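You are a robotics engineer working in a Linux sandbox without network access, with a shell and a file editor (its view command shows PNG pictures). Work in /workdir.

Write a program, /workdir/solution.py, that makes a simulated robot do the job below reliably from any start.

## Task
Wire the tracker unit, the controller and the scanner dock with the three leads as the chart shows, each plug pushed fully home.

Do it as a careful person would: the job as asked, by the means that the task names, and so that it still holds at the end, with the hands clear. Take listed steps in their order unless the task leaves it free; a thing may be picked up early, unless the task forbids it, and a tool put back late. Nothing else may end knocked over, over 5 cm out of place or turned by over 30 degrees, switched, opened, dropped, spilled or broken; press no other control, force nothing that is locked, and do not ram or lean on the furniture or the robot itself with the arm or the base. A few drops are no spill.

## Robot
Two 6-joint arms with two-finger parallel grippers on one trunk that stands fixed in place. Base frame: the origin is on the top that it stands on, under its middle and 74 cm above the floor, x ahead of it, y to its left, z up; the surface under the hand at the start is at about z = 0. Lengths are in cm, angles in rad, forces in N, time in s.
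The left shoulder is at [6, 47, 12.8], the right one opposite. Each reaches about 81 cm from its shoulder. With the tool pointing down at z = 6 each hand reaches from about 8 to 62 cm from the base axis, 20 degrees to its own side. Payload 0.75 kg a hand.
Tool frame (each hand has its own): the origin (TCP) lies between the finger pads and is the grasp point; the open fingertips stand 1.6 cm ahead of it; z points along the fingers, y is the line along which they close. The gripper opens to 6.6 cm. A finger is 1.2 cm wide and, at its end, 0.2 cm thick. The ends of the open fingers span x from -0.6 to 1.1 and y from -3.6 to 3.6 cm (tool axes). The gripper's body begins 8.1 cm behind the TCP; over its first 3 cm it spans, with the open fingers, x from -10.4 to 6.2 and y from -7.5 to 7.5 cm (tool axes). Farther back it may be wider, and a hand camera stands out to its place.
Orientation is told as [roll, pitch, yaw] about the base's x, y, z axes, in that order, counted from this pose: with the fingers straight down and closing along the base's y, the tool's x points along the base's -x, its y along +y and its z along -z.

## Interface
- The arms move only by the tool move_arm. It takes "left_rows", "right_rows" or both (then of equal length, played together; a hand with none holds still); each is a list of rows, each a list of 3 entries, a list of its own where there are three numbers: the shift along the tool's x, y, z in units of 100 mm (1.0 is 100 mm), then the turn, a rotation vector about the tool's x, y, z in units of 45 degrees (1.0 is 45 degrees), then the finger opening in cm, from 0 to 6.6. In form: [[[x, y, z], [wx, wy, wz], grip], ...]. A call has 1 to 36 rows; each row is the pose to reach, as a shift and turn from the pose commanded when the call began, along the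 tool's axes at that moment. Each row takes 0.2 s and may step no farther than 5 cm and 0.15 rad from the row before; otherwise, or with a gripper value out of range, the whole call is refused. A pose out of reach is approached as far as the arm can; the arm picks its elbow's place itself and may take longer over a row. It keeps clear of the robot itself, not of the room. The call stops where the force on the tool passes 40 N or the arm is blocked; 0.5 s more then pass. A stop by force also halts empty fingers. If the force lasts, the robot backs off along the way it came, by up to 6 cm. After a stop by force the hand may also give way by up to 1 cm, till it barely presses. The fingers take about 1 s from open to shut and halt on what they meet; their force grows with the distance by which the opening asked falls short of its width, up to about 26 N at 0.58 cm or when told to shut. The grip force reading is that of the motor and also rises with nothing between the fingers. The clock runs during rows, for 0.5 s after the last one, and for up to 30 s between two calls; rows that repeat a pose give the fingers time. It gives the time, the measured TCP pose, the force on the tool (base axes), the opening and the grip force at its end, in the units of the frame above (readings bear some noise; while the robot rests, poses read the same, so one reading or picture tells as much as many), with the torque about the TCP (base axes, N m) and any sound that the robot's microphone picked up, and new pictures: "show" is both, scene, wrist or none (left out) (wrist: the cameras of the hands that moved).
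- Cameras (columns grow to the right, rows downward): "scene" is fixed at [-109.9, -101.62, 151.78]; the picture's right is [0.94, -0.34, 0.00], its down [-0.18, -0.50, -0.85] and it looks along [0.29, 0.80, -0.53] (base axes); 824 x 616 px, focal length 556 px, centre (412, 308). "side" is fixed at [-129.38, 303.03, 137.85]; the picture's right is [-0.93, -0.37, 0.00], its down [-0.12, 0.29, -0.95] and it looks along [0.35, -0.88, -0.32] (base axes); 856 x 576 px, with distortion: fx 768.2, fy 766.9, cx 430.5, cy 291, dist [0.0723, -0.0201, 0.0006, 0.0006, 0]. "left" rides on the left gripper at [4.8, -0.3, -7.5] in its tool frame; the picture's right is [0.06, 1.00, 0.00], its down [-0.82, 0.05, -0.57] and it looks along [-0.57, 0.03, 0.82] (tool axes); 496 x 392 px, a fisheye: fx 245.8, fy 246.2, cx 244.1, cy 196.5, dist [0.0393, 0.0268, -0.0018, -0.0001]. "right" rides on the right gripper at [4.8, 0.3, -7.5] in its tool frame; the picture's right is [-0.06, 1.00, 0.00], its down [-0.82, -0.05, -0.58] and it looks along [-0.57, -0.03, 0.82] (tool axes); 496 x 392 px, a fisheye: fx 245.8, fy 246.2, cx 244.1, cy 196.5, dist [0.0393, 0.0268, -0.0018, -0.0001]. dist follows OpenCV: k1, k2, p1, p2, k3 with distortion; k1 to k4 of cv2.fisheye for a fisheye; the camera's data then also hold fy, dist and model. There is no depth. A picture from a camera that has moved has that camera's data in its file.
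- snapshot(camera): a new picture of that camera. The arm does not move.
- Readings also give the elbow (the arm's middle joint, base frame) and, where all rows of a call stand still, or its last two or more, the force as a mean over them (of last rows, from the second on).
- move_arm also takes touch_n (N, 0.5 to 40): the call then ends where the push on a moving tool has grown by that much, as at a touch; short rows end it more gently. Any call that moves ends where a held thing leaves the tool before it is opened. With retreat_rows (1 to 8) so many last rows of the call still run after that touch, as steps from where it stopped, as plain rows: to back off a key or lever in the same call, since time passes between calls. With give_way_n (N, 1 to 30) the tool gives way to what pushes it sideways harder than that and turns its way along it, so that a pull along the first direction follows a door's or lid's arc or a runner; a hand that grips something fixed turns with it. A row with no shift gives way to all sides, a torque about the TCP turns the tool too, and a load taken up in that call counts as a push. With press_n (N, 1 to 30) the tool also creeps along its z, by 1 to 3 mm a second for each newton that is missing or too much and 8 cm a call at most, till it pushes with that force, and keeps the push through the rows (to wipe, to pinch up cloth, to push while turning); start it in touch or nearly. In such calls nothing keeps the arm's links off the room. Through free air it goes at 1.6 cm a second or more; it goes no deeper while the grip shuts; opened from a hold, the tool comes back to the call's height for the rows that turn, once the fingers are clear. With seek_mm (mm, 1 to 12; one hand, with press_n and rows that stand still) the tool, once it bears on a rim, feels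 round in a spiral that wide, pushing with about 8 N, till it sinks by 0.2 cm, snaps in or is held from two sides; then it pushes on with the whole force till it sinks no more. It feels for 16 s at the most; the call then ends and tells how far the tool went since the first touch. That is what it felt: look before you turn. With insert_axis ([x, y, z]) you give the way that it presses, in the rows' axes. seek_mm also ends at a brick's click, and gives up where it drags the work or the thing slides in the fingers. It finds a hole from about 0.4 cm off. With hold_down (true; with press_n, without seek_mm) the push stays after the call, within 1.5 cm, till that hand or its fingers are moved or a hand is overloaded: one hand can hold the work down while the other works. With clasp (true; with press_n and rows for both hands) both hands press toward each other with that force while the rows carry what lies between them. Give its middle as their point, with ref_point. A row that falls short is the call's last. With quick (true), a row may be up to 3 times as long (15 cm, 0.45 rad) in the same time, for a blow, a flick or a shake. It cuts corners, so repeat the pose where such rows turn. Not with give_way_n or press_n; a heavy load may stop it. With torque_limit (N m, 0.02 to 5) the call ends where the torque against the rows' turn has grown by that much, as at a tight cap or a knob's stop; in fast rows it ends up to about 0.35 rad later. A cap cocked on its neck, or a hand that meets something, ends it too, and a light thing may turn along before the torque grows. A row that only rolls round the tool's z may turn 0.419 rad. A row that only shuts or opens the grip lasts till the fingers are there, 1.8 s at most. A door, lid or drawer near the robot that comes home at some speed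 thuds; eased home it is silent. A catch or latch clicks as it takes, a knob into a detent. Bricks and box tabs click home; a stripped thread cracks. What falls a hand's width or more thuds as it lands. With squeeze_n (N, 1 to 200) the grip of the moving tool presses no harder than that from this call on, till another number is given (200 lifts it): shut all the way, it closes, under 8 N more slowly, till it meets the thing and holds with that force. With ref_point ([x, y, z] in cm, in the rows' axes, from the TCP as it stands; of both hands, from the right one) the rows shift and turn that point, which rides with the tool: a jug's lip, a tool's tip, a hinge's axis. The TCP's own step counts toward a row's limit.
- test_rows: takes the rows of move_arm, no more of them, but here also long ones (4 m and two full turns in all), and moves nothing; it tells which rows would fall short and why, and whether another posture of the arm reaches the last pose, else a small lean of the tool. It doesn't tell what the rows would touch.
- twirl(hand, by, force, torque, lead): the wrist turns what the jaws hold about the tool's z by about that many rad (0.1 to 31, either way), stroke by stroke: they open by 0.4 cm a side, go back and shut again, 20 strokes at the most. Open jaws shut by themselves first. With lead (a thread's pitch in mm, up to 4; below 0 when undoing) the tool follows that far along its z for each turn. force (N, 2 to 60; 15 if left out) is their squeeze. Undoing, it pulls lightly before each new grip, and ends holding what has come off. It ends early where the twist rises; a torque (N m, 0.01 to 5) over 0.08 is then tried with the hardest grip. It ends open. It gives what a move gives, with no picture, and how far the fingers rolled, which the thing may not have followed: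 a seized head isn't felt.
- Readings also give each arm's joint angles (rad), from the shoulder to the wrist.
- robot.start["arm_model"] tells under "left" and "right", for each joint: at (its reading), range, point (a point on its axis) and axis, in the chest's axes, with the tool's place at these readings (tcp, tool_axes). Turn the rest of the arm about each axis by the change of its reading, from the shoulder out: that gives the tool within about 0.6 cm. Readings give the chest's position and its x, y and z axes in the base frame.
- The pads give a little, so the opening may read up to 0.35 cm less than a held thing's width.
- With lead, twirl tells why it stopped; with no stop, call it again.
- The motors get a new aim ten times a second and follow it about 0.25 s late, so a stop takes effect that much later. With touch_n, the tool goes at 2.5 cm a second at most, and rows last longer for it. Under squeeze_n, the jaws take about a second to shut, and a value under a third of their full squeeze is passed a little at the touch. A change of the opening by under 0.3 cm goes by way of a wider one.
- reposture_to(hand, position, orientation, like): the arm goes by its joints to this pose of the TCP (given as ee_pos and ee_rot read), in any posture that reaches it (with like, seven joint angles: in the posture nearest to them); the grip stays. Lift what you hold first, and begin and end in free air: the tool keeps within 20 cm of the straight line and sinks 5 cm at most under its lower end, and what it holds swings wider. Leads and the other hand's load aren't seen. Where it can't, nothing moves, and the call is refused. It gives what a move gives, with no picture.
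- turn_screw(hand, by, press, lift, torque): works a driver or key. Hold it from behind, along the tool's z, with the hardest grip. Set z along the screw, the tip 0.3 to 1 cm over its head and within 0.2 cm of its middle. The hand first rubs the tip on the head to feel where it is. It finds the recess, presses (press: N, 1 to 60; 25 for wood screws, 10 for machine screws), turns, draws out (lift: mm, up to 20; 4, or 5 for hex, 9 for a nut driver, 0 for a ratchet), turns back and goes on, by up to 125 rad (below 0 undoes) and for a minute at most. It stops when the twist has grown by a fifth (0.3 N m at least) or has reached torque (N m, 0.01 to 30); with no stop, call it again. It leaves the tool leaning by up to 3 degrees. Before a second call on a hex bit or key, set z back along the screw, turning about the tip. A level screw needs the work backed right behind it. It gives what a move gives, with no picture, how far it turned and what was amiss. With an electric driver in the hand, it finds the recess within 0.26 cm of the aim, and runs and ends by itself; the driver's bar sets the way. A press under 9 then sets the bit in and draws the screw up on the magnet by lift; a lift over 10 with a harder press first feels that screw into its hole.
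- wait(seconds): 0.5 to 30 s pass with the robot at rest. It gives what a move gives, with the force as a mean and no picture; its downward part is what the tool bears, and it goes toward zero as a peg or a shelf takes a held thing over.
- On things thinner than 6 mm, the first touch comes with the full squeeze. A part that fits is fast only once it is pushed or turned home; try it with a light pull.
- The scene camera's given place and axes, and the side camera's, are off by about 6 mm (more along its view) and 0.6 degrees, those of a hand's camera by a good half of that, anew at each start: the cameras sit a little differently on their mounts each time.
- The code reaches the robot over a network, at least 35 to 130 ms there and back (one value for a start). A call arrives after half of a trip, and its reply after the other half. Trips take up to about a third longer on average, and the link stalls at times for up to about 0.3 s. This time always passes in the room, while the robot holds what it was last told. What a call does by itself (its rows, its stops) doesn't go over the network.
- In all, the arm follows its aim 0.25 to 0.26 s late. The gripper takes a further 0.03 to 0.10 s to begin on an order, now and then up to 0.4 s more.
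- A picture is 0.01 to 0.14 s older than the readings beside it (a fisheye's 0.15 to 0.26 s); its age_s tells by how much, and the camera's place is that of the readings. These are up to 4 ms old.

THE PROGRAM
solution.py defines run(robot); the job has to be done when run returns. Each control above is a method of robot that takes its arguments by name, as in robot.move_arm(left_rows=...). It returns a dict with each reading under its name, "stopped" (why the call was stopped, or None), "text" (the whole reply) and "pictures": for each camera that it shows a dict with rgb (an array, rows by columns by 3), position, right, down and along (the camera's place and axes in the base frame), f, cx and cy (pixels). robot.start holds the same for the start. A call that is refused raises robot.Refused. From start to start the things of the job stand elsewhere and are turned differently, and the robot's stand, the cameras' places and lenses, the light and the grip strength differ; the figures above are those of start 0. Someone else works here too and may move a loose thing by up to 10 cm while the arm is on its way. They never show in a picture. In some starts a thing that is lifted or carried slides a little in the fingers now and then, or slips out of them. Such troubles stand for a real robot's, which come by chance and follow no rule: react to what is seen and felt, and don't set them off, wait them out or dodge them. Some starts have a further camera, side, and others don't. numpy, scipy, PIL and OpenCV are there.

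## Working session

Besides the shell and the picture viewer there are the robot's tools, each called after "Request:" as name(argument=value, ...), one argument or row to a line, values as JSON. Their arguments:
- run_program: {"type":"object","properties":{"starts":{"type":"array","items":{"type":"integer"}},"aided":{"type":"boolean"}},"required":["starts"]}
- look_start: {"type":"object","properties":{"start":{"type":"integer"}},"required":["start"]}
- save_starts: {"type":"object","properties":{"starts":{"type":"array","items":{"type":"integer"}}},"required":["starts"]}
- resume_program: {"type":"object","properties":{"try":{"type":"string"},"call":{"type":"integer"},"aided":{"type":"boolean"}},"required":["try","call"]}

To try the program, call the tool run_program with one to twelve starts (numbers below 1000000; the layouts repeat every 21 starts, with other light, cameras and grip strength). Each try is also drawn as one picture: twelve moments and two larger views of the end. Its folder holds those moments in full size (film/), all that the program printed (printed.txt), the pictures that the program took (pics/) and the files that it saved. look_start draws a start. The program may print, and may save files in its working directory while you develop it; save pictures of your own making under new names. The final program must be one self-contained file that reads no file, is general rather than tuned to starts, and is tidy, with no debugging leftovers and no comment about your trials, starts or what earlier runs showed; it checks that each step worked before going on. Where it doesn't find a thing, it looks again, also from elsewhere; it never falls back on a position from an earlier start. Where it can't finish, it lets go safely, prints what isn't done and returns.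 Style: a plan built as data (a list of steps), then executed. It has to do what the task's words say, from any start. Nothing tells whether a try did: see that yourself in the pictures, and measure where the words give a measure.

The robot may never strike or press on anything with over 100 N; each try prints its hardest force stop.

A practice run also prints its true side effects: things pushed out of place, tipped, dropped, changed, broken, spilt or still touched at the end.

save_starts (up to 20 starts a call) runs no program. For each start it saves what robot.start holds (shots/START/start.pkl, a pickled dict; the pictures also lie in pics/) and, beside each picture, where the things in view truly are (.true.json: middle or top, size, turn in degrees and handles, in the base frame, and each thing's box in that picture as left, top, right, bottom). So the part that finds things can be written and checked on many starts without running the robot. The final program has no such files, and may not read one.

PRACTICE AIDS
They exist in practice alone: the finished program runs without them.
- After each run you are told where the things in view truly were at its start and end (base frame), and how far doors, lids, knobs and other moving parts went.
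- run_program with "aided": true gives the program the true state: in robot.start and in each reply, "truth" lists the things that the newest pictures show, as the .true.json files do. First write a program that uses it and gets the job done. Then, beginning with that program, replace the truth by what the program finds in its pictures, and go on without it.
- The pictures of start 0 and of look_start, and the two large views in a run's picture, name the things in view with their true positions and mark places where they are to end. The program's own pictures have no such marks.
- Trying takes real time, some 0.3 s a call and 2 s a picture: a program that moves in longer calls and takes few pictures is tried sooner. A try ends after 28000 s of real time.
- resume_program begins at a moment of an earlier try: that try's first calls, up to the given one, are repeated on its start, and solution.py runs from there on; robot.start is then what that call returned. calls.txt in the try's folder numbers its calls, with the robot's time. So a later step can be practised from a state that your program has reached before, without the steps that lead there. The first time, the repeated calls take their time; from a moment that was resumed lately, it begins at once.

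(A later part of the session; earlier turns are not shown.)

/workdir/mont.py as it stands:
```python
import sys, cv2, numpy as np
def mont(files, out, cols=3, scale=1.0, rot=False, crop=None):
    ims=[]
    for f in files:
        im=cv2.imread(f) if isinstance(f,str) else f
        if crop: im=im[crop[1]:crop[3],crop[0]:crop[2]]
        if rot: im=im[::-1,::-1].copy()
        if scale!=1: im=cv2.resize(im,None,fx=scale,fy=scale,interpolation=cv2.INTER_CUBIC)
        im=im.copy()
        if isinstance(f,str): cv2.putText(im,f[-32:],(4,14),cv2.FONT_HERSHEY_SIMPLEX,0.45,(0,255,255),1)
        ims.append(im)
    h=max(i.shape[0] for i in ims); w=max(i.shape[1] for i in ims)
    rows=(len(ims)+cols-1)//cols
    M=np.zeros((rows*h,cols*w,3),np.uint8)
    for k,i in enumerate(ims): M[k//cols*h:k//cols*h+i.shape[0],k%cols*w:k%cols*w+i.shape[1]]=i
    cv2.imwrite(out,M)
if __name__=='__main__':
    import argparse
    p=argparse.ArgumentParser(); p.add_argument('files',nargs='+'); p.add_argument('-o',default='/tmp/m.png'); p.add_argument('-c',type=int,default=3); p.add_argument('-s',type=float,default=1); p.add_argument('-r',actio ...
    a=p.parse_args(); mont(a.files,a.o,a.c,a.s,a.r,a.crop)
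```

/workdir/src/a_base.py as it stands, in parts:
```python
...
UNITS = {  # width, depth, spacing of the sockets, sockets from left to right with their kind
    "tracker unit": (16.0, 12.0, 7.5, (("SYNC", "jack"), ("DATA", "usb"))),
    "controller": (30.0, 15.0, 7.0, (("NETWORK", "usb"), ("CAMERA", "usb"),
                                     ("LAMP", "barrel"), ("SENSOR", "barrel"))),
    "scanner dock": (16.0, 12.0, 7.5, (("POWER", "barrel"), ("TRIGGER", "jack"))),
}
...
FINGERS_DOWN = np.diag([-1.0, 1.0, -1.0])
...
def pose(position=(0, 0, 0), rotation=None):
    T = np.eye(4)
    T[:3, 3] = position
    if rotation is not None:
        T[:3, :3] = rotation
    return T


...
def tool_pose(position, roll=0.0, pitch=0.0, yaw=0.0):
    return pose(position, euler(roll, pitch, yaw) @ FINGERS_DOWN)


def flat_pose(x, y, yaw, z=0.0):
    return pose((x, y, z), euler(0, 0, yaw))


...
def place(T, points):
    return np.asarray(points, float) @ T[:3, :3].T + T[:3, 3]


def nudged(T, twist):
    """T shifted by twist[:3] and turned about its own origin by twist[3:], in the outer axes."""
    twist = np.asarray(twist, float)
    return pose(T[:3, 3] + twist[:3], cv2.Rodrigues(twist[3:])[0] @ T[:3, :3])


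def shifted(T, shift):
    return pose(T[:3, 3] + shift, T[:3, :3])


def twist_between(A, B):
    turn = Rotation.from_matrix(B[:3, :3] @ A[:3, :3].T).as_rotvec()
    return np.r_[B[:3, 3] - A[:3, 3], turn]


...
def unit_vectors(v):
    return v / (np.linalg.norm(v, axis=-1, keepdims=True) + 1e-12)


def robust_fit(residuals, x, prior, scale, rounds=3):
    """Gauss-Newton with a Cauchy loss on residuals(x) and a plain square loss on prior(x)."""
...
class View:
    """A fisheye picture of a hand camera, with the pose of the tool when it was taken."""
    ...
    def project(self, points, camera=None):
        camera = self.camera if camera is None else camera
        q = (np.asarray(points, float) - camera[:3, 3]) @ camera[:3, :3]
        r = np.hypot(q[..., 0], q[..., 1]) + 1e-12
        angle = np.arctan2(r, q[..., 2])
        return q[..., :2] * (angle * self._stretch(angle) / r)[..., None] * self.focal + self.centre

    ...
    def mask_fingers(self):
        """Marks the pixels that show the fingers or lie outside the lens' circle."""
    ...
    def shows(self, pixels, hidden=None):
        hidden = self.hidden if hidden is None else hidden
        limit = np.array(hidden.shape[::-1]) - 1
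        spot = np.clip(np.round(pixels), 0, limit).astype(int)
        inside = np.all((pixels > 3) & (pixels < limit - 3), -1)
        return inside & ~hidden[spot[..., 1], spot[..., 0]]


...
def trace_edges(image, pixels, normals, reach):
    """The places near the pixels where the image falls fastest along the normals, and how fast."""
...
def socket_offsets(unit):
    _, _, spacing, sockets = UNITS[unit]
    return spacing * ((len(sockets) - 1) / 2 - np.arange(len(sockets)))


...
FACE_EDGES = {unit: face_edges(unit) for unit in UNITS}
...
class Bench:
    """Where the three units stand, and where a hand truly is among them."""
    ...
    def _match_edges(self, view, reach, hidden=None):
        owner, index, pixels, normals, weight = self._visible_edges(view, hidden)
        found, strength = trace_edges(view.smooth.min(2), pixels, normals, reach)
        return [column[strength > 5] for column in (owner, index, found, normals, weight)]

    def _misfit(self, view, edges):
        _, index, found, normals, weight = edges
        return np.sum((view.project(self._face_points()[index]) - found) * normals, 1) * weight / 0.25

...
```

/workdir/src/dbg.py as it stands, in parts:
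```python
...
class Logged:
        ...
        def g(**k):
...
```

Request:
run_program(
  starts=[5],
  aided=true,
)

```text
start 5: the program ran to its end; ended at 135 s after 81 calls; force stops 4, the hardest at 59 N; side effects: none; picture: runs/010_start5/film.png
truly, at the start (base frame, cm): blue lead middle [11.8, 26.3, 0.3]; blue plug middle [23.5, 35.2, 0.8], turned -108.0 degrees; blue plug middle [16.3, 12.3, 0.8], turned -108.0 degrees; green lead middle [6.7, -11.0, 0.3]; green plug middle [18.5, -3.1, 0.8], turned -110.0 degrees; green plug middle [10.5, -24.7, 0.8], turned -111.0 degrees; yellow lead middle [5.4, 15.7, 0.3]; yellow plug middle [21.0, 52.7, 0.8], turned -90.0 degrees; yellow plug middle [20.9, -21.4, 0.8], turned -90.0 degrees; wiring chart middle [61.2, 5.8, 13.3], turned -89.0 degrees
truly, at the end (base frame, cm): blue lead middle [11.8, 26.3, 0.3]; blue plug middle [23.5, 35.2, 0.8], turned -108.0 degrees; blue plug middle [16.3, 12.3, 0.8], turned -108.0 degrees; green lead middle [6.7, -11.0, 0.3]; green plug middle [18.5, -3.1, 0.8], turned -110.0 degrees; green plug middle [10.5, -24.7, 0.8], turned -111.0 degrees; yellow lead middle [5.4, 15.7, 0.3]; yellow plug middle [21.0, 52.7, 0.8], turned -90.0 degrees; yellow plug middle [20.9, -21.4, 0.8], turned -90.0 degrees; wiring chart middle [61.2, 5.8, 13.3], turned -89.0 degrees
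_top_z': [-0.1, 1.7]}
look 38 66 [ 21.03 -21.38   4.13  -0.23 -30.89  -0.87] [ 0.22  0.07 -0.62  1.69 -0.37 -3.77] 6.6 [0.9 0.8 2.1]
look 40 56 [ 20.75 -21.13   4.76  -0.66   1.02   0.01] [-0.02  0.4  -0.22  0.8   1.04 -3.38] 6.6 [-2.2 -3.8 -0.1]
look 42 51 [ 21.01 -21.07   4.58  -0.18  17.65   0.27] [ 0.03  0.58 -0.07  0.38  1.44 -3.19] 6.6 [-1.9 -3.7 -0.6]
look 44 135 [ 20.96 -21.48   4.37  -0.05 -11.73  45.52] [ 0.09  0.36 -0.29  1.05  1.25 -3.64] 6.6 [1.7 3.1 0. ]
look 46 72 [ 20.91 -21.39   4.52   1.21 -11.62  90.  ] [ 0.11  0.47 -0.12  0.9   2.   -3.52] 6.6 [-3.3 -2.  -0.2]
look 48 65 [ 20.9  -21.46   4.38  -1.24  11.89  89.71] [-0.05  0.34 -0.2   0.69  1.15 -3.41] 6.6 [-1.5 -4.3  1. ]
look 50 67 [ 20.76 -21.18   4.52  -0.25  11.81  46.15] [-0.06  0.5  -0.13  0.47  1.13 -3.48] 6.6 [ 1.9  5.  -1.7]
look 52 75 [ 20.88 -21.18   4.6   -0.14  12.14 -46.18] [ 0.12  0.55 -0.08  0.7   1.88 -3.33] 6.6 [ 1.2  1.1 -1. ]
look 54 73 [ 20.96 -21.77   4.17   1.01 -12.42 -46.23] [ 0.01  0.27 -0.34  1.12  0.69 -3.36] 6.6 [-0.2 -3.2 -0.7]
look 56 19 [ 20.81 -21.35   4.37   0.01 -11.7  -89.78] [-0.02  0.36 -0.24  0.93  1.2  -3.34] 6.6 [-1.7 -3.   0.5]
look 58 18 [ 20.99 -21.17   4.67  -0.35  11.7  -90.48] [ 0.01  0.57 -0.02  0.78  1.66 -3.46] 6.6 [ 1.   3.7 -0.5]
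{'name': 'green plug', 'centre': [18.5, -3.1, 0.8], 'size': [1.6, 1.6, 5.2], 'yaw': -110.0, 'tilt': 90, 'foot_top_z': [0.0, 1.6]}
look 62 59 [ 18.66  -3.33   4.28   0.62 -30.14 -21.13] [ 0.    0.18 -0.62  1.13 -0.21 -3.74] 6.6 [-0.2  0.9  2.3]
look 64 54 [ 18.34  -3.04   4.5   -1.16   0.42 -20.25] [-0.17  0.36 -0.27  0.34  0.87 -3.35] 6.6 [-0.4  0.3 -2.1]
look 66 44 [ 18.41  -2.99   4.85  -0.25  18.14 -19.36] [-0.14  0.46  0.05  0.12  1.68 -2.85] 6.6 [-1.3  0.2  1.3]
look 68 138 [ 18.59  -3.17   4.01  -0.21 -11.81  25.62] [-0.11  0.28 -0.41  0.89  0.65 -3.49] 6.6 [ 1.4  5.4 -0.6]
look 70 128 [ 18.42  -3.16   4.6    0.95 -10.98  69.71] [-0.14  0.31 -0.2   0.63  1.6  -3.35] 6.6 [ 0.9  4.3 -1.4]
look 72 70 [18.51 -3.15  4.67 -0.5  11.93 70.14] [-0.27  0.3  -0.06  0.2   1.37 -3.14] 6.6 [-2.2 -6.  -0.6]
look 74 109 [18.38 -2.89  4.29 -0.51 12.12 26.26] [-0.17  0.38 -0.07  0.04  1.15 -2.97] 6.6 [ 1.7  5.9 -0.4]
look 76 37 [ 18.2   -3.26   4.61  -0.3   11.44 -65.71] [-0.24  0.38 -0.07  0.39  1.52 -3.2 ] 6.6 [ 2.5  4.9 -1. ]
look 78 71 [ 18.66  -3.14   4.38   0.57 -11.3  -66.24] [-0.09  0.23 -0.29  0.54  1.25 -3.34] 6.6 [ 0.1 -6.2  0.1]
the right hand was stopped: out of reach
the right hand was stopped: out of reach
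```

```bash
cd /workdir && head -32 runs/010_start5/printed.txt; P=runs/010_start5/pics; ls $P/*.png | tr '\n' ' '; F=$(ls $P/*.png | grep -v 000_ | tail -n +7); python3 mont.py -r -c 7 -s 1.7 --crop 160 90 330 260 -o /tmp/a.png $F
```

```text
[  4.95  -0.32  -7.34 -35.24   0.02  86.26]
[  4.78   0.08  -7.03 -34.98  -0.18  93.74]
{'name': 'blue plug', 'centre': [23.5, 35.2, 0.8], 'size': [1.8, 1.6, 5.5], 'yaw': -108.0, 'tilt': 90, 'foot_top_z': [0.0, 1.6]}
look 18 60 [ 23.25  35.12   3.67   1.46 -28.02 -20.6 ] [-0.37  0.03 -0.22  0.12 -2.85 -0.28] 6.58 [0.7 0.5 2.3]
look 20 57 [ 23.43  35.82   4.32   0.75   1.95 -17.44] [-0.27  0.57 -0.28  1.64 -1.3   0.19] 6.58 [-3.6  1.  -0.2]
look 22 59 [ 22.18  35.58   4.41   1.9   20.04 -15.64] [-0.3   0.73 -0.33  2.63 -1.38  0.3 ] 6.57 [-21.7   6.3   8.1]
look 24 93 [ 24.45  34.29   4.88  -2.37 -12.59  25.44] [-0.18  0.23 -0.1   0.99 -1.74  0.38] 6.57 [ 0.5 -3.5 -0.7]
   STOPPED stopped in row 10 (left hand): the force on the tool passed its limit at 40 N (the readings are from after the stop); the commanded pose is now the measured one
the left hand was stopped: stopped in row 10 (left hand): the force on the tool passed its limit at 40 N (the readings are from after the stop); the commanded pose is now the measured one
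   STOPPED stopped in row 6 (left hand): the force on the tool passed its limit at 59 N (the readings are from after the stop); the commanded pose is now the measured one
the left hand was stopped: stopped in row 6 (left hand): the force on the tool passed its limit at 59 N (the readings are from after the stop); the commanded pose is now the measured one
look 28 74 [22.09 35.14  3.99  2.6  12.9  25.19] [-0.46  0.68 -0.41  2.5  -0.86  0.43] 6.4 [-22.4   3.   10.4]
   STOPPED stopped in row 11 (left hand): the force on the tool passed its limit at 52 N (the readings are from after the stop); the commanded pose is now the measured one
the left hand was stopped: stopped in row 11 (left hand): the force on the tool passed its limit at 52 N (the readings are from after the stop); the commanded pose is now the measured one
look 31 104 [ 21.71  36.26   3.45  -3.72  -7.56 -59.26] [-0.45  0.59 -0.39  2.14 -0.78  0.47] 6.3 [-22.3  12.    3.8]
   STOPPED stopped in row 7 (left hand): the force on the tool passed its limit at 40 N (the readings are from after the stop); the commanded pose is now the measured one
the left hand was stopped: stopped in row 7 (left hand): the force on the tool passed its limit at 40 N (the readings are from after the stop); the commanded pose is now the measured one
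look 34 45 [  21.85   36.8     3.48   -3.17   12.58 -103.8 ] [-0.08  0.45 -0.12  1.7  -1.85  0.19] 6.12 [-23.8  16.4  -5.2]
{'name': 'yellow plug', 'centre': [20.9, -21.4, 0.8], 'size': [1.6, 1.6, 7.2], 'yaw': -90.0, 'tilt': 90, 'foot_top_z': [-0.1, 1.7]}
look 38 66 [ 21.03 -21.38   4.13  -0.23 -30.89  -0.87] [ 0.22  0.07 -0.62  1.69 -0.37 -3.77] 6.6 [0.9 0.8 2.1]
look 40 56 [ 20.75 -21.13   4.76  -0.66   1.02   0.01] [-0.02  0.4  -0.22  0.8   1.04 -3.38] 6.6 [-2.2 -3.8 -0.1]
look 42 51 [ 21.01 -21.07   4.58  -0.18  17.65   0.27] [ 0.03  0.58 -0.07  0.38  1.44 -3.19] 6.6 [-1.9 -3.7 -0.6]
look 44 135 [ 20.96 -21.48   4.37  -0.05 -11.73  45.52] [ 0.09  0.36 -0.29  1.05  1.25 -3.64] 6.6 [1.7 3.1 0. ]
look 46 72 [ 20.91 -21.39   4.52   1.21 -11.62  90.  ] [ 0.11  0.47 -0.12  0.9   2.   -3.52] 6.6 [-3.3 -2.  -0.2]
look 48 65 [ 20.9  -21.46   4.38  -1.24  11.89  89.71] [-0.05  0.34 -0.2   0.69  1.15 -3.41] 6.6 [-1.5 -4.3  1. ]
look 50 67 [ 20.76 -21.18   4.52  -0.25  11.81  46.15] [-0.06  0.5  -0.13  0.47  1.13 -3.48] 6.6 [ 1.9  5.  -1.7]
look 52 75 [ 20.88 -21.18   4.6   -0.14  12.14 -46.18] [ 0.12  0.55 -0.08  0.7   1.88 -3.33] 6.6 [ 1.2  1.1 -1. ]
look 54 73 [ 20.96 -21.77   4.17   1.01 -12.42 -46.23] [ 0.01  0.27 -0.34  1.12  0.69 -3.36] 6.6 [-0.2 -3.2 -0.7]
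look 56 19 [ 20.81 -21.35   4.37   0.01 -11.7  -89.78] [-0.02  0.36 -0.24  0.93  1.2  -3.34] 6.6 [-1.7 -3.   0.5]
look 58 18 [ 20.99 -21.17   4.67  -0.35  11.7  -90.48] [ 0.01  0.57 -0.02  0.78  1.66 -3.46] 6.6 [ 1.   3.7 -0.5]
{'name': 'green plug', 'centre': [18.5, -3.1, 0.8], 'size': [1.6, 1.6, 5.2], 'yaw': -110.0, 'tilt': 90, 'foot_top_z': [0.0, 1.6]}
look 62 59 [ 18.66  -3.33   4.28   0.62 -30.14 -21.13] [ 0.    0.18 -0.62  1.13 -0.21 -3.74] 6.6 [-0.2  0.9  2.3]
runs/010_start5/pics/000_left.png runs/010_start5/pics/000_right.png runs/010_start5/pics/000_scene.png runs/010_start5/pics/000_side.png runs/010_start5/pics/004_left.png runs/010_start5/pics/006_left.png runs/010_start5/pics/009_left.png runs/010_start5/pics/013_right.png runs/010_start5/pics/015_right.png runs/010_start5/pics/018_right.png runs/010_start5/pics/023_left.png runs/010_start5/pics/025_left.png runs/010_start5/pics/028_left.png runs/010_start5/pics/030_left.png runs/010_start5/pics/035_left.png runs/010_start5/pics/039_left.png runs/010_start5/pics/043_left.png runs/010_start5/pics/048_right.png runs/010_start5/pics/051_right.png runs/010_start5/pics/053_right.png runs/010_start5/pics/056_right.png runs/010_start5/pics/058_right.png runs/010_start5/pics/061_right.png runs/010_start5/pics/063_right.png runs/010_start5/pics/066_right.png runs/010_start5/pics/068_right.png runs/010_start5/pics/071_right.png runs/010_start5/pics/073_right.png runs/010_start5/pics/078_right.png runs/010_start5/pics/081_right.png runs/010_start5/pics/083_right.png runs/010_start5/pics/085_right.png runs/010_start5/pics/088_right.png runs/010_start5/pics/090_right.png runs/010_start5/pics/092_right.png runs/010_start5/pics/095_right.png runs/010_start5/pics/097_right.png 
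```

View /tmp/a.png

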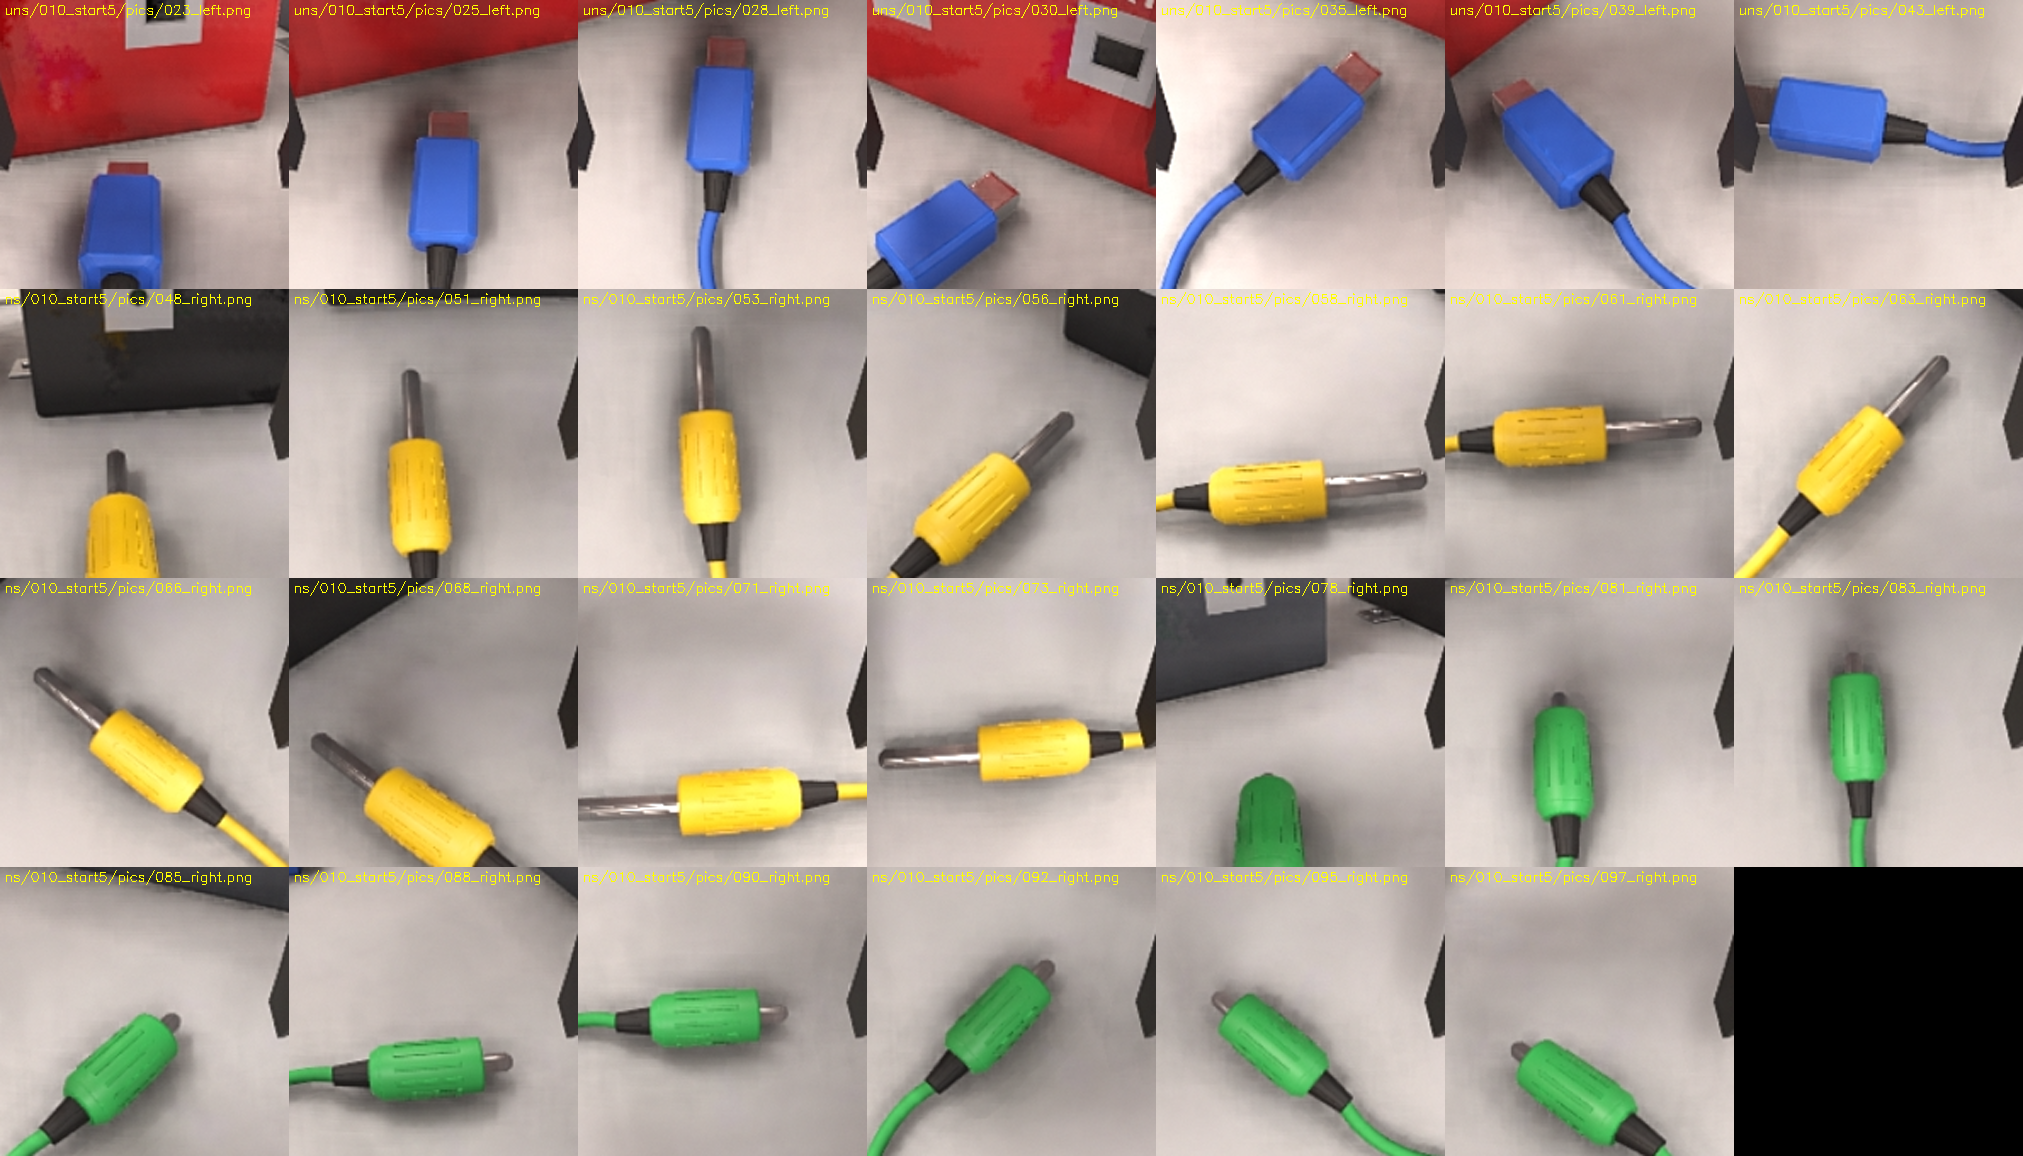

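```bash
cd /workdir && cat > lib.py <<'EOF'
import pickle, sys, os
for f in ('a_base','c_hand'):
    exec(compile(open(f'/workdir/src/{f}.py').read(),f,'exec'))
from mont import mont
np.set_printoptions(precision=3, suppress=True, linewidth=200)
def show(T): return np.r_[T[:3,3],np.degrees(Rotation.from_matrix(T[:3,:3]).as_euler('xyz'))]
def showt(T): return np.r_[T[:3,3],np.degrees(Rotation.from_matrix(T[:3,:3]@FINGERS_DOWN).as_euler('xyz'))]
def deg(t): return np.r_[t[:3],np.degrees(t[3:])]
def load(run):
    start,log=pickle.load(open(f'/workdir/runs/{run}/log.pkl','rb'))
    views={}; last=start
    for i,(n,k,r) in enumerate(log):
        if isinstance(r,str): continue
        if 'left_ee_pos' in r and n!='snapshot': last=r
        if n=='snapshot':
            h=k['camera']
            if h in('left','right'):
                v=View(r['pictures'][h],tool_pose(last[h+'_ee_pos'],*last[h+'_ee_rot']),last[h+'_finger_gap']); v.hand=h
                views[i+1]=v
    return start,log,views
EOF
cat > shape.py <<'EOF'
from lib import *
from scipy.optimize import least_squares
start,log,views=load('010_start5')
units,out=pickle.load(open('runs/010_start5/out.pkl','rb'))
CH={'yellow':(0,1,-1),'green':(-.7,1,-.3),'blue':(-.7,-.3,1)}
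A=np.arange(32)*np.pi/16
def roundpts(s):
    prof=[(0,s[0]),(-s[1],s[2]),(-0.65,s[3]),(-2.1,s[3]),(-s[4],s[5]),(-s[7],s[6])]
    return np.array([(x,r*np.cos(a),r*np.sin(a)) for x,r in prof for a in A])
def boxpts(s):
    w,h,c,ef,cf,er,cr,L=s
    P=[]
    for x,d in ((0,cf),(-ef,0),(-L+er,0),(-L,cr)):
        for sy in(1,-1):
            for sz in(1,-1):
                P+= [(x,sy*(w-d),sz*(h-d-c)),(x,sy*(w-d-c),sz*(h-d))]
    return np.array(P)
BOOT=np.array([(x,r*np.cos(a),r*np.sin(a)) for x,r in((-3,.5),(-4.2,.38)) for a in A])
def outline(v,T,pts):
    px=v.project(place(T,pts)); idx=cv2.convexHull(px.astype(np.float32),returnPoints=False)[:,0]
    nx=np.roll(idx,-1); L=np.linalg.norm(px[nx]-px[idx],axis=1); cum=np.r_[0,np.cumsum(L)]
    s=np.arange(0,cum[-1],2.0); k=np.searchsorted(cum,s,'right')-1; t=(s-cum[k])/L[k]
    p=px[idx[k]]*(1-t[:,None])+px[nx[k]]*t[:,None]
    n=unit_vectors((px[nx[k]]-px[idx[k]])[:,::-1]*[1,-1]); n*=np.sign(np.sum(n*(p-px.mean(0)),1))[:,None]
    b=cv2.convexHull(v.project(place(T,BOOT)).astype(np.float32))
    ok=np.array([cv2.pointPolygonTest(b,tuple(map(float,q)),True)<-1.5 for q in p])&v.shows(p)
    return idx[k][ok],nx[k][ok],t[ok],p[ok],n[ok]
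res={}
for col,L,f,s0 in (('blue',1.3,boxpts,[.9,.8,.15,.15,.15,.15,.15,3]),('yellow',3,roundpts,[.72,.1,.78,.8,2.5,.78,.58,3]),('green',1,roundpts,[.72,.1,.78,.8,2.5,.78,.58,3])):
    V=[]
    for tag,n,tool,mount,i in out:
        if tag==col+' plug':
            v=views[i]; v.tool=tool; v.mount=mount; v.mask_fingers(); v.ch=v.smooth@np.array(CH[col],np.float32); V.append(v)
    near={'blue':(23,35),'yellow':(21,-21),'green':(18,-3)}[col]
    t=min([t for t in start['truth'] if t['name']==col+' plug'],key=lambda t:np.hypot(*(np.array(t['centre'][:2])-near)))
    P=flat_pose(*t['centre'][:2],np.radians(t['yaw']+90),0.8)@pose((t['size'][2]/2-L,0,0))
    s0=np.array(s0); x=np.r_[s0,np.zeros(6+6*len(V))]
    def Tk(x,k): return nudged(nudged(P,x[8:14]),x[14+6*k:20+6*k])
    for reach in (10,6,3,2,2):
        E=[]
        for k,v in enumerate(V):
            a,b,t_,p,n=outline(v,Tk(x,k),f(x[:8])); fo,st=trace_edges(v.ch,p,n,reach); g=st>4; E.append((a[g],b[g],t_[g],fo[g],n[g]))
        def r(x):
            pts=f(x[:8]); return np.concatenate([np.sum((v.project(place(Tk(x,k),pts[a]*(1-t[:,None])+pts[b]*t[:,None]))-fo)*n,1) for k,(v,(a,b,t,fo,n)) in enumerate(zip(V,E))])/0.3
        pr=lambda x: np.r_[(x[:8]-s0)/(0.001 if reach>3 else 0.1),x[8:14]/[1,1,1,.01,.1,.1],(x[14:].reshape(-1,6)/[.08,.08,.08,.003,.003,.003]).ravel()]
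        x=robust_fit(r,x,pr,reach/1.5,4)
    print(col,'shape',x[:8],'pose',deg(x[8:14]),'rms px',np.median(np.abs(r(x)))*.3*1.48)
    print(np.array([deg(e) for e in x[14:].reshape(-1,6)]))
    for k,v in enumerate(V):
        a,b,t_,p,n=outline(v,Tk(x,k),f(x[:8])); c=p.mean(0).astype(int); S=5
        im=cv2.resize(cv2.getRectSubPix(v.rgb[...,::-1].copy(),(100,100),(float(c[0])-.5,float(c[1])-.5)),None,fx=S,fy=S,interpolation=cv2.INTER_CUBIC)
        for q in p: cv2.circle(im,tuple(np.round((q-c+50.5)*S-.5).astype(int)),1,(0,0,255),-1)
        res.setdefault(col,[]).append(im)
mont([res[c][k] for c in res for k in (0,2,4,6)],'/tmp/a.png',4,1,True)
EOF
python3 shape.py
```

```text
blue shape [0.893 0.808 0.222 0.037 0.043 0.188 0.181 2.996] pose [-0.441  0.476 -0.213  0.026 -0.089  0.983] rms px 0.10845202639531547
[[ 0.086  0.027 -0.1   -0.004 -0.12  -0.185]
 [-0.004  0.011  0.024 -0.01   0.02  -0.076]
 [-0.021 -0.005  0.023 -0.018 -0.006 -0.088]
 [-0.012 -0.013  0.02  -0.029  0.061 -0.06 ]
 [-0.006 -0.015 -0.018  0.016 -0.039  0.147]
 [ 0.005 -0.017  0.003  0.045  0.018  0.151]
 [-0.051  0.016  0.047  0.002  0.067  0.112]]
yellow shape [0.736 0.032 0.754 0.802 2.774 0.763 0.611 3.033] pose [ 0.194  0.462 -0.095  0.276  0.262  1.063] rms px 0.16050069741199086
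[[ 0.046  0.038 -0.146  0.027 -0.139 -0.159]
 [-0.006 -0.007 -0.003 -0.004  0.008  0.028]
 [-0.011 -0.011  0.041 -0.002  0.051 -0.068]
 [ 0.014 -0.04  -0.045 -0.008 -0.076  0.089]
 [-0.003 -0.075  0.022 -0.003 -0.025  0.035]
 [ 0.002 -0.044  0.045  0.002  0.054 -0.063]
 [ 0.007 -0.018  0.019 -0.002 -0.002  0.136]
 [-0.007  0.028  0.079 -0.001  0.046  0.048]
 [ 0.015  0.04  -0.039  0.012  0.037  0.064]
 [ 0.043  0.028 -0.037 -0.003  0.067  0.095]
 [-0.099  0.065  0.064  0.006 -0.02  -0.203]]
green shape [0.733 0.021 0.748 0.802 2.749 0.762 0.625 2.993] pose [-0.024  0.458 -0.132 -0.123 -0.276  0.76 ] rms px 0.15066790714122208
[[ 0.082  0.117 -0.136 -0.017 -0.043 -0.392]
 [ 0.009  0.041 -0.036  0.027  0.012 -0.069]
 [-0.011 -0.02   0.014  0.01   0.027  0.053]
 [-0.006 -0.034 -0.078 -0.031 -0.067  0.173]
 [-0.024 -0.087  0.015 -0.018 -0.034  0.09 ]
 [-0.043 -0.036  0.116  0.017  0.054  0.031]
 [-0.005 -0.031  0.052  0.002 -0.002  0.046]
 [-0.11  -0.002  0.057  0.004  0.031  0.068]
 [ 0.108  0.054 -0.004 -0.005  0.022  0.003]]
```

View /tmp/a.png

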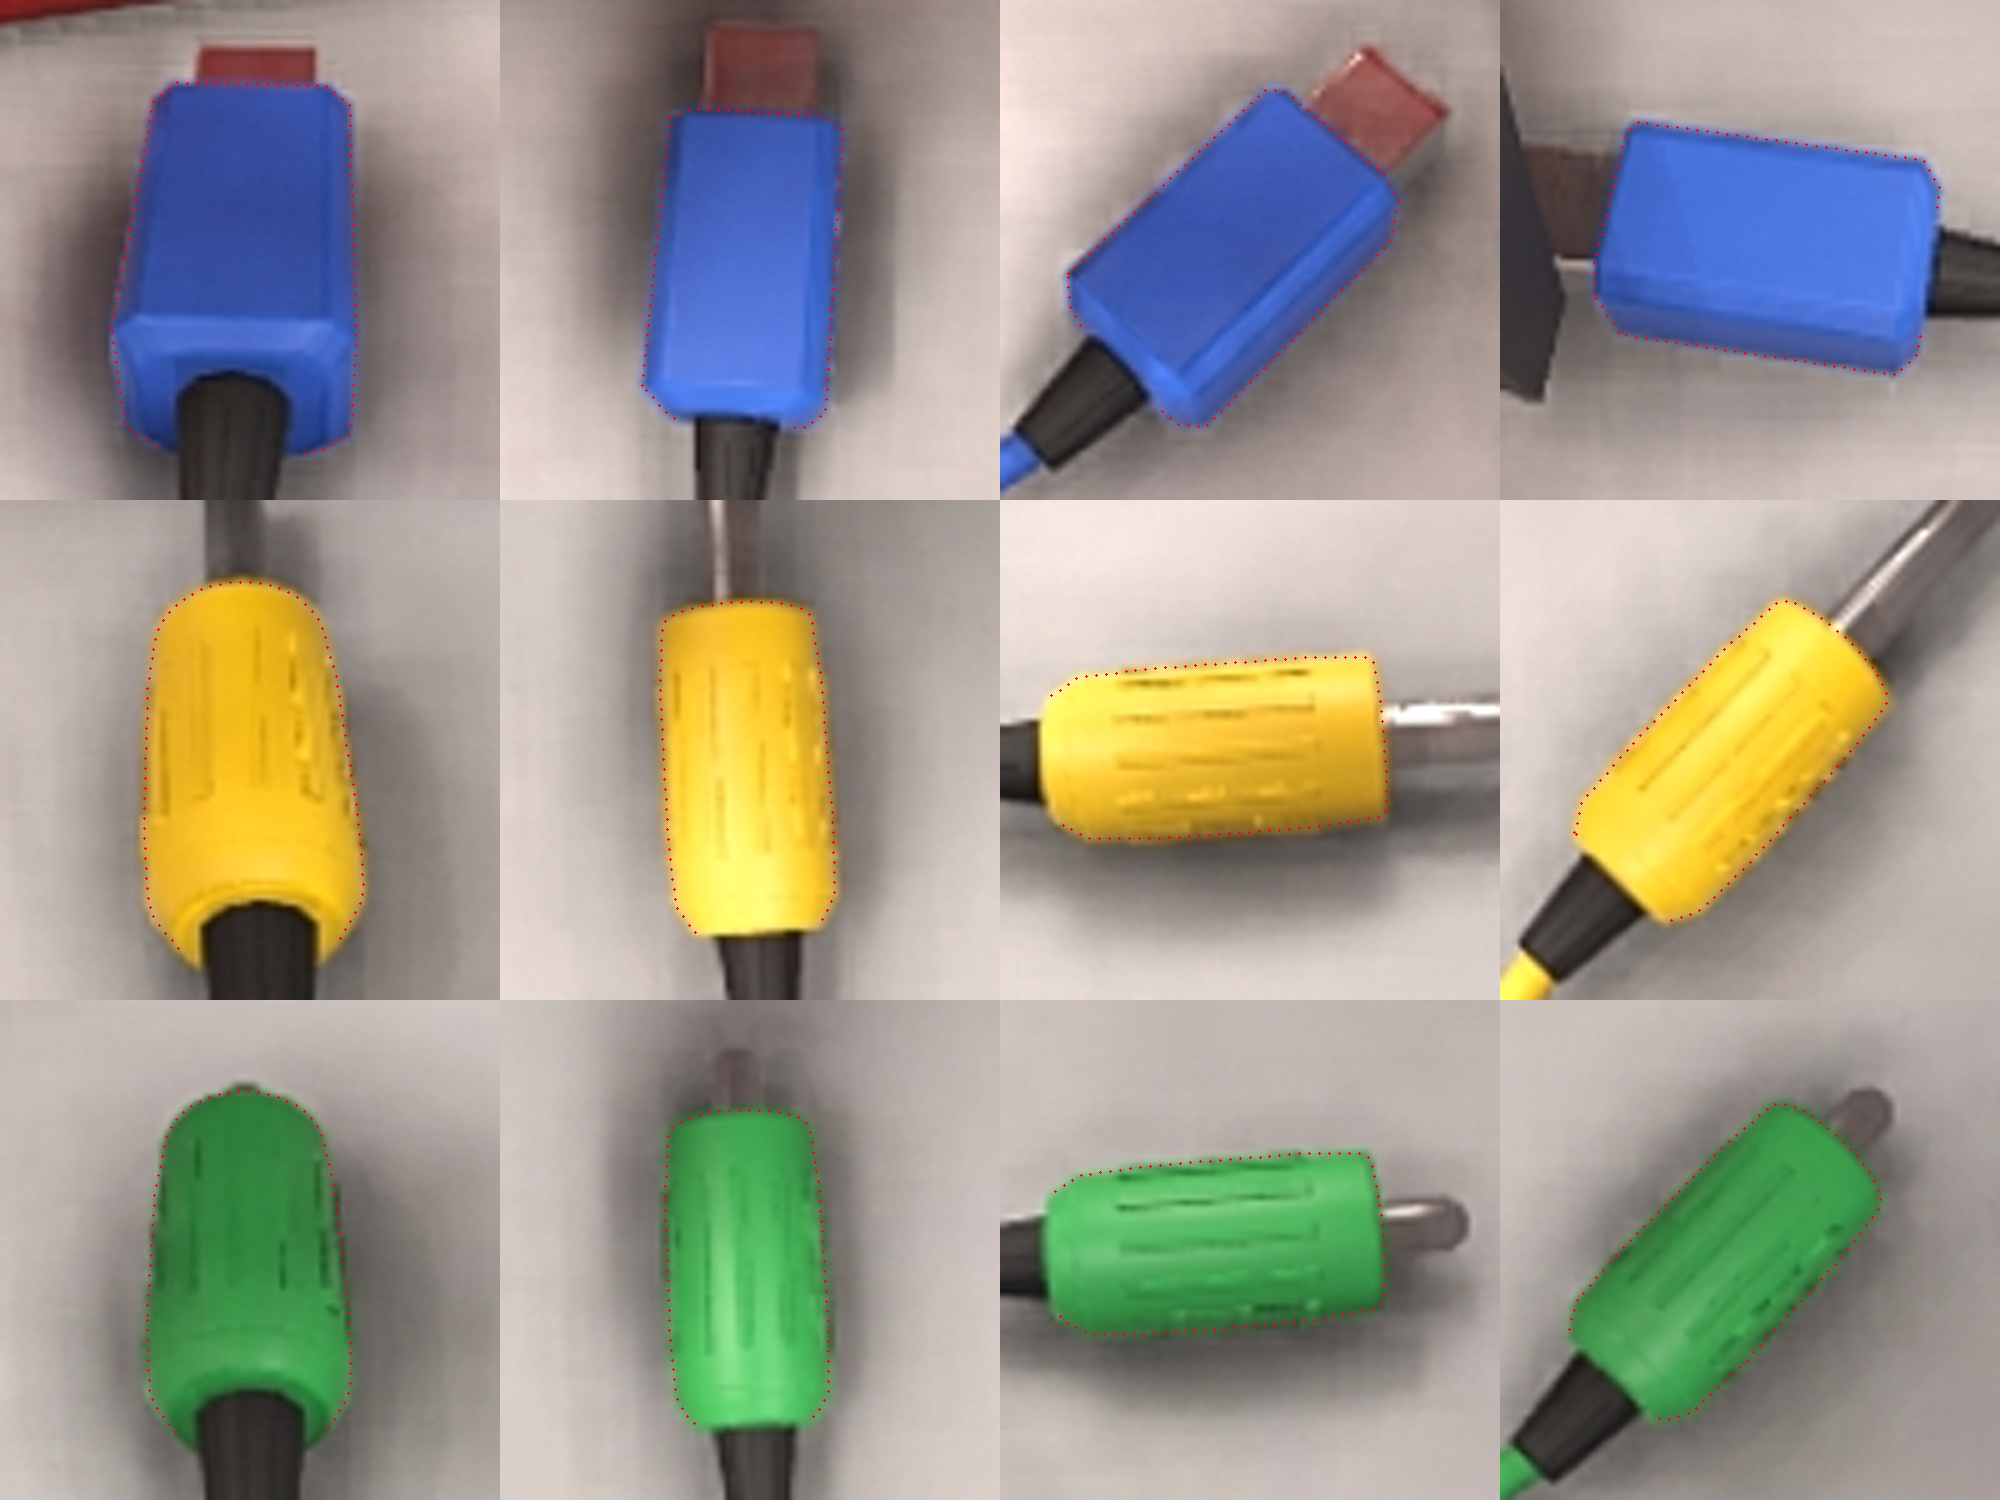

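```bash
cd /workdir && cat > ba2.py <<'EOF'
from lib import *
from scipy.optimize import least_squares
src=open('shape.py').read(); exec(src[:src.index('res={}')])
SH={'blue':boxpts([.9,.8,.22,.04,.04,.185,.18,3]),'yellow':roundpts([.735,.03,.752,.802,2.76,.762,.615,3.01]),'green':roundpts([.735,.03,.752,.802,2.76,.762,.615,3.01])}
bench=Bench(); bench.units=units
V=[]; PL={}
for tag,n,tool,mount,i in out:
    col=tag.split()[0]; v=views[i]; v.tool=tool; v.mount=mount; v.mask_fingers(); v.ch=v.smooth@np.array(CH[col],np.float32); v.col=col; v.t0=tool; v.f0=v.focal.copy(); V.append(v)
for col,L in (('blue',1.3),('yellow',3),('green',1)):
    near={'blue':(23,35),'yellow':(21,-21),'green':(18,-3)}[col]
    t=min([t for t in start['truth'] if t['name']==col+' plug'],key=lambda t:np.hypot(*(np.array(t['centre'][:2])-near)))
    PL[col]=shifted(flat_pose(*t['centre'][:2],np.radians(t['yaw']+91),0.8)@pose((t['size'][2]/2-L,0,0)),[{'blue':-.44,'yellow':.19,'green':0}[col],.46,0])
table=np.concatenate(list(FACE_EDGES.values())); owner=np.concatenate([[k]*len(FACE_EDGES[u]) for k,u in enumerate(UNITS)])
bottom=table[:,4]<1
sy=np.concatenate([[min(socket_offsets(u),key=lambda o:abs(o-y)) for y in FACE_EDGES[u][:,0]] for u in UNITS])
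ishole=~bottom&(np.maximum(abs(table[:,0]-sy),abs(table[:,1]-4.8))<1)
names='sockH botZ botX bezW bezH holeW holeH focal_l focal_r spacing'.split()
def face(g,U):
    p=np.insert(table[:,:2],0,0,1)
    p[~bottom,2]+=g[0]; p[bottom,2]+=g[1]; p[bottom,0]+=g[2]
    b=~bottom&~ishole; p[b,1]+=g[3]*table[b,2]; p[b,2]+=g[4]*table[b,3]
    p[ishole,1]-=g[5]*table[ishole,2]; p[ishole,2]-=g[6]*table[ishole,3]
    p[~bottom,1]+=g[9]*sy[~bottom]
    return np.concatenate([place(U[k],p[owner==k]) for k in range(3)])
NG=len(names); x=np.zeros(NG+9+9+6*len(V)); x[0]=x[1]=.15; x[NG+18+2::6]=.15
def unpack(x):
    U=[nudged(units[u],[x[NG+3*k],x[NG+3*k+1],0,0,0,x[NG+3*k+2]]) for k,u in enumerate(UNITS)]
    P={c:nudged(PL[c],[x[NG+9+3*k],x[NG+10+3*k],0,0,0,x[NG+11+3*k]]) for k,c in enumerate(PL)}
    for v,e in zip(V,x[NG+18:].reshape(-1,6)): v.tool=nudged(v.t0,e); v.focal=v.f0*(1+x[7 if v.hand=='left' else 8])
    F=face(x[:NG],U); bench._face_points=lambda:F; return P,F
for sig in ([1,1,.3,.05,.05,.05,.05,1e-5,1e-5,1e-5],[1,1,.3,.05,.05,.05,.05,.02,.02,.02]):
  for reach in (6,3,2,2):
    P,F=unpack(x); E=[]
    for v in V:
        a,b,t,p,n=outline(v,P[v.col],SH[v.col]); fo,st=trace_edges(v.ch,p,n,reach); g=st>4; S=SH[v.col]
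        E.append(((S[a]*(1-t[:,None])+S[b]*t[:,None])[g],fo[g],n[g],bench._match_edges(v,reach)))
    def r(x):
        P,F=unpack(x)
        return np.concatenate([np.r_[np.sum((v.project(place(P[v.col],q))-fo)*n,1)/.3,bench._misfit(v,e)] for v,(q,fo,n,e) in zip(V,E)])
    pr=lambda x:np.r_[x[:NG]/sig,x[NG:NG+18]/1,(x[NG+18:].reshape(-1,6)/[.5,.5,.5,.03,.03,.03]).ravel()]
    x=robust_fit(r,x,pr,reach/1.5,2)
  print(dict(zip(names,x[:NG].round(3))),np.median(abs(r(x))))
  for v in V: print(v.col,showt(v.tool),deg(twist_between(v.read,v.tool)))
EOF
time python3 ba2.py
```

```text
{'sockH': np.float64(0.231), 'botZ': np.float64(0.142), 'botX': np.float64(0.125), 'bezW': np.float64(-0.002), 'bezH': np.float64(-0.016), 'holeW': np.float64(0.01), 'holeH': np.float64(0.011), 'focal_l': np.float64(-0.0), 'focal_r': np.float64(-0.0), 'spacing': np.float64(-0.0)} 0.3678929562449452
blue [ 23.279  34.961   3.998   1.647 -26.938 -19.976] [-0.341 -0.129  0.108  0.668 -1.896  0.416]
blue [ 23.47   35.685   4.531   1.2     1.611 -16.982] [-0.23   0.435 -0.069  1.97  -1.748  0.632]
blue [ 22.235  35.477   4.572   2.052  19.371 -15.536] [-0.245  0.627 -0.168  2.585 -2.062  0.367]
blue [ 24.498  34.189   5.084  -2.55  -12.986  25.498] [-0.132  0.129  0.104  0.994 -2.169  0.397]
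blue [22.154 35.07   4.176  2.272 12.549 24.99 ] [-0.396  0.61  -0.224  2.357 -1.312  0.31 ]
blue [ 21.769  36.161   3.641  -3.376  -7.657 -59.28 ] [-0.391  0.491 -0.199  2.222 -1.128  0.5  ]
blue [  21.933   36.68     3.631   -2.401   12.705 -103.421] [ 0.003  0.33   0.031  1.643 -2.608  0.418]
yellow [ 21.027 -21.335   4.375  -0.128 -30.613  -0.576] [ 0.217  0.115 -0.375  1.769 -0.081 -3.43 ]
yellow [ 20.733 -21.026   4.888  -0.84    0.452  -0.055] [-0.037  0.504 -0.092  0.636  0.47  -3.438]
yellow [ 20.993 -20.975   4.674  -0.202  16.855   0.291] [ 0.013  0.675  0.024  0.39   0.653 -3.154]
yellow [ 20.937 -21.36    4.533  -0.424 -12.01   45.497] [ 0.067  0.48  -0.127  1.009  0.794 -3.74 ]
yellow [ 20.919 -21.27    4.639   0.683 -11.658  90.132] [ 0.119  0.59  -0.001  0.949  1.492 -3.489]
yellow [ 20.871 -21.338   4.478  -2.168  12.012  89.414] [-0.079  0.462 -0.102  0.588  0.245 -3.513]
yellow [ 20.73  -21.068   4.615  -0.972  11.267  45.949] [-0.09   0.612 -0.035  0.404  0.243 -3.531]
yellow [ 20.852 -21.104   4.695   0.421  11.51  -45.958] [ 0.092  0.626  0.015  0.649  1.039 -3.222]
yellow [ 20.941 -21.721   4.308   1.354 -12.789 -46.137] [-0.009  0.319 -0.202  1.097  0.192 -3.184]
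yellow [ 20.756 -21.288   4.492   0.807 -11.867 -89.728] [-0.074  0.422 -0.118  0.783  0.411 -3.123]
yellow [ 21.107 -21.182   4.669  -0.079  11.962 -90.082] [ 0.127  0.558 -0.021  1.037  1.4   -3.116]
green [ 18.589  -3.474   4.575   0.975 -29.657 -20.401] [-0.071  0.036 -0.325  1.573  0.16  -2.839]
green [ 18.308  -3.097   4.699  -0.832   0.347 -19.891] [-0.202  0.303 -0.071  0.624  0.701 -2.988]
green [ 18.382  -2.964   4.995  -0.09   17.746 -19.412] [-0.168  0.486  0.195  0.144  1.262 -2.948]
green [ 18.59   -3.139   4.257  -0.097 -11.659  25.547] [-0.11   0.311 -0.163  0.915  0.831 -3.538]
green [ 18.42   -3.102   4.765   0.757 -11.107  69.647] [-0.14   0.368 -0.035  0.695  1.382 -3.451]
green [18.495 -3.137  4.743 -1.145 11.515 69.999] [-0.285  0.313  0.013  0.396  0.638 -3.146]
green [18.332 -2.861  4.413 -0.772 11.55  26.061] [-0.218  0.409  0.053  0.075  0.529 -3.108]
green [ 18.295  -3.27    4.707  -0.034  11.609 -65.499] [-0.145  0.37   0.027  0.65   1.358 -3.036]
green [ 18.49   -3.191   4.546   1.491 -11.321 -65.915] [-0.26   0.179 -0.124  0.901  0.428 -2.832]
{'sockH': np.float64(0.229), 'botZ': np.float64(0.138), 'botX': np.float64(0.134), 'bezW': np.float64(-0.006), 'bezH': np.float64(-0.019), 'holeW': np.float64(0.009), 'holeH': np.float64(0.01), 'focal_l': np.float64(-0.009), 'focal_r': np.float64(-0.002), 'spacing': np.float64(-0.003)} 0.36253893472115495
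blue [ 23.317  34.9     3.953   1.734 -26.808 -20.038] [-0.303 -0.19   0.063  0.785 -1.801  0.39 ]
blue [ 23.491  35.633   4.436   1.269   1.762 -17.029] [-0.209  0.383 -0.164  2.08  -1.626  0.579]
blue [ 22.23   35.441   4.463   2.078  19.584 -15.609] [-0.25   0.591 -0.277  2.664 -1.866  0.28 ]
blue [ 24.527  34.202   5.001  -2.653 -12.9    25.303] [-0.103  0.142  0.021  0.863 -2.136  0.18 ]
blue [22.153 35.075  4.069  2.245 12.752 24.833] [-0.397  0.615 -0.331  2.247 -1.143  0.156]
blue [ 21.762  36.051   3.559  -3.332  -7.425 -59.315] [-0.398  0.381 -0.281  2.444 -1.048  0.467]
blue [  21.885   36.61     3.548   -2.643   12.73  -103.594] [-0.045  0.26  -0.052  1.721 -2.386  0.294]
yellow [ 21.037 -21.307   4.366  -0.115 -30.549  -0.532] [ 0.227  0.143 -0.384  1.778 -0.016 -3.381]
yellow [ 20.744 -21.003   4.861  -0.776   0.527   0.009] [-0.026  0.527 -0.119  0.698  0.548 -3.375]
yellow [ 20.996 -20.949   4.644  -0.165  16.956   0.343] [ 0.016  0.701 -0.006  0.422  0.755 -3.113]
yellow [ 20.947 -21.311   4.503  -0.407 -11.965  45.535] [ 0.077  0.529 -0.157  0.987  0.837 -3.698]
yellow [ 20.91  -21.215   4.612   0.731 -11.64   90.199] [ 0.11   0.645 -0.028  0.929  1.539 -3.413]
yellow [ 20.866 -21.297   4.446  -2.064  12.014  89.501] [-0.084  0.503 -0.134  0.584  0.347 -3.448]
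yellow [ 20.734 -21.032   4.585  -0.873  11.347  46.03 ] [-0.086  0.648 -0.065  0.41   0.369 -3.469]
yellow [ 20.851 -21.086   4.666   0.387  11.599 -45.938] [ 0.091  0.644 -0.014  0.687  1.126 -3.195]
yellow [ 20.945 -21.707   4.287   1.339 -12.726 -46.11 ] [-0.005  0.333 -0.223  1.131  0.247 -3.161]
yellow [ 20.746 -21.278   4.474   0.721 -11.866 -89.776] [-0.084  0.432 -0.136  0.781  0.496 -3.19 ]
yellow [ 21.099 -21.168   4.639  -0.175  12.037 -90.084] [ 0.119  0.572 -0.051  1.109  1.496 -3.098]
green [ 18.593  -3.479   4.569   0.911 -29.591 -20.346] [-0.067  0.031 -0.331  1.541  0.241 -2.818]
green [ 18.315  -3.102   4.675  -0.913   0.435 -19.88 ] [-0.195  0.298 -0.095  0.576  0.811 -2.978]
green [ 18.383  -2.968   4.971  -0.138  17.886 -19.39 ] [-0.167  0.482  0.171  0.143  1.409 -2.911]
green [ 18.596  -3.129   4.238  -0.097 -11.57   25.594] [-0.104  0.321 -0.182  0.874  0.91  -3.492]
green [ 18.418  -3.081   4.742   0.824 -11.048  69.733] [-0.142  0.389 -0.058  0.658  1.463 -3.353]
green [18.493 -3.126  4.719 -1.019 11.596 70.12 ] [-0.287  0.324 -0.011  0.358  0.78  -3.05 ]
green [18.334 -2.856  4.393 -0.735 11.706 26.126] [-0.216  0.414  0.033  0.034  0.684 -3.051]
green [ 18.295  -3.276   4.688  -0.236  11.666 -65.546] [-0.145  0.364  0.008  0.615  1.561 -3.045]
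green [ 18.49   -3.21    4.524   1.384 -11.278 -65.913] [-0.26   0.16  -0.146  0.895  0.542 -2.852]
real	0m37.872s
user	0m37.255s
sys	0m0.721s
```

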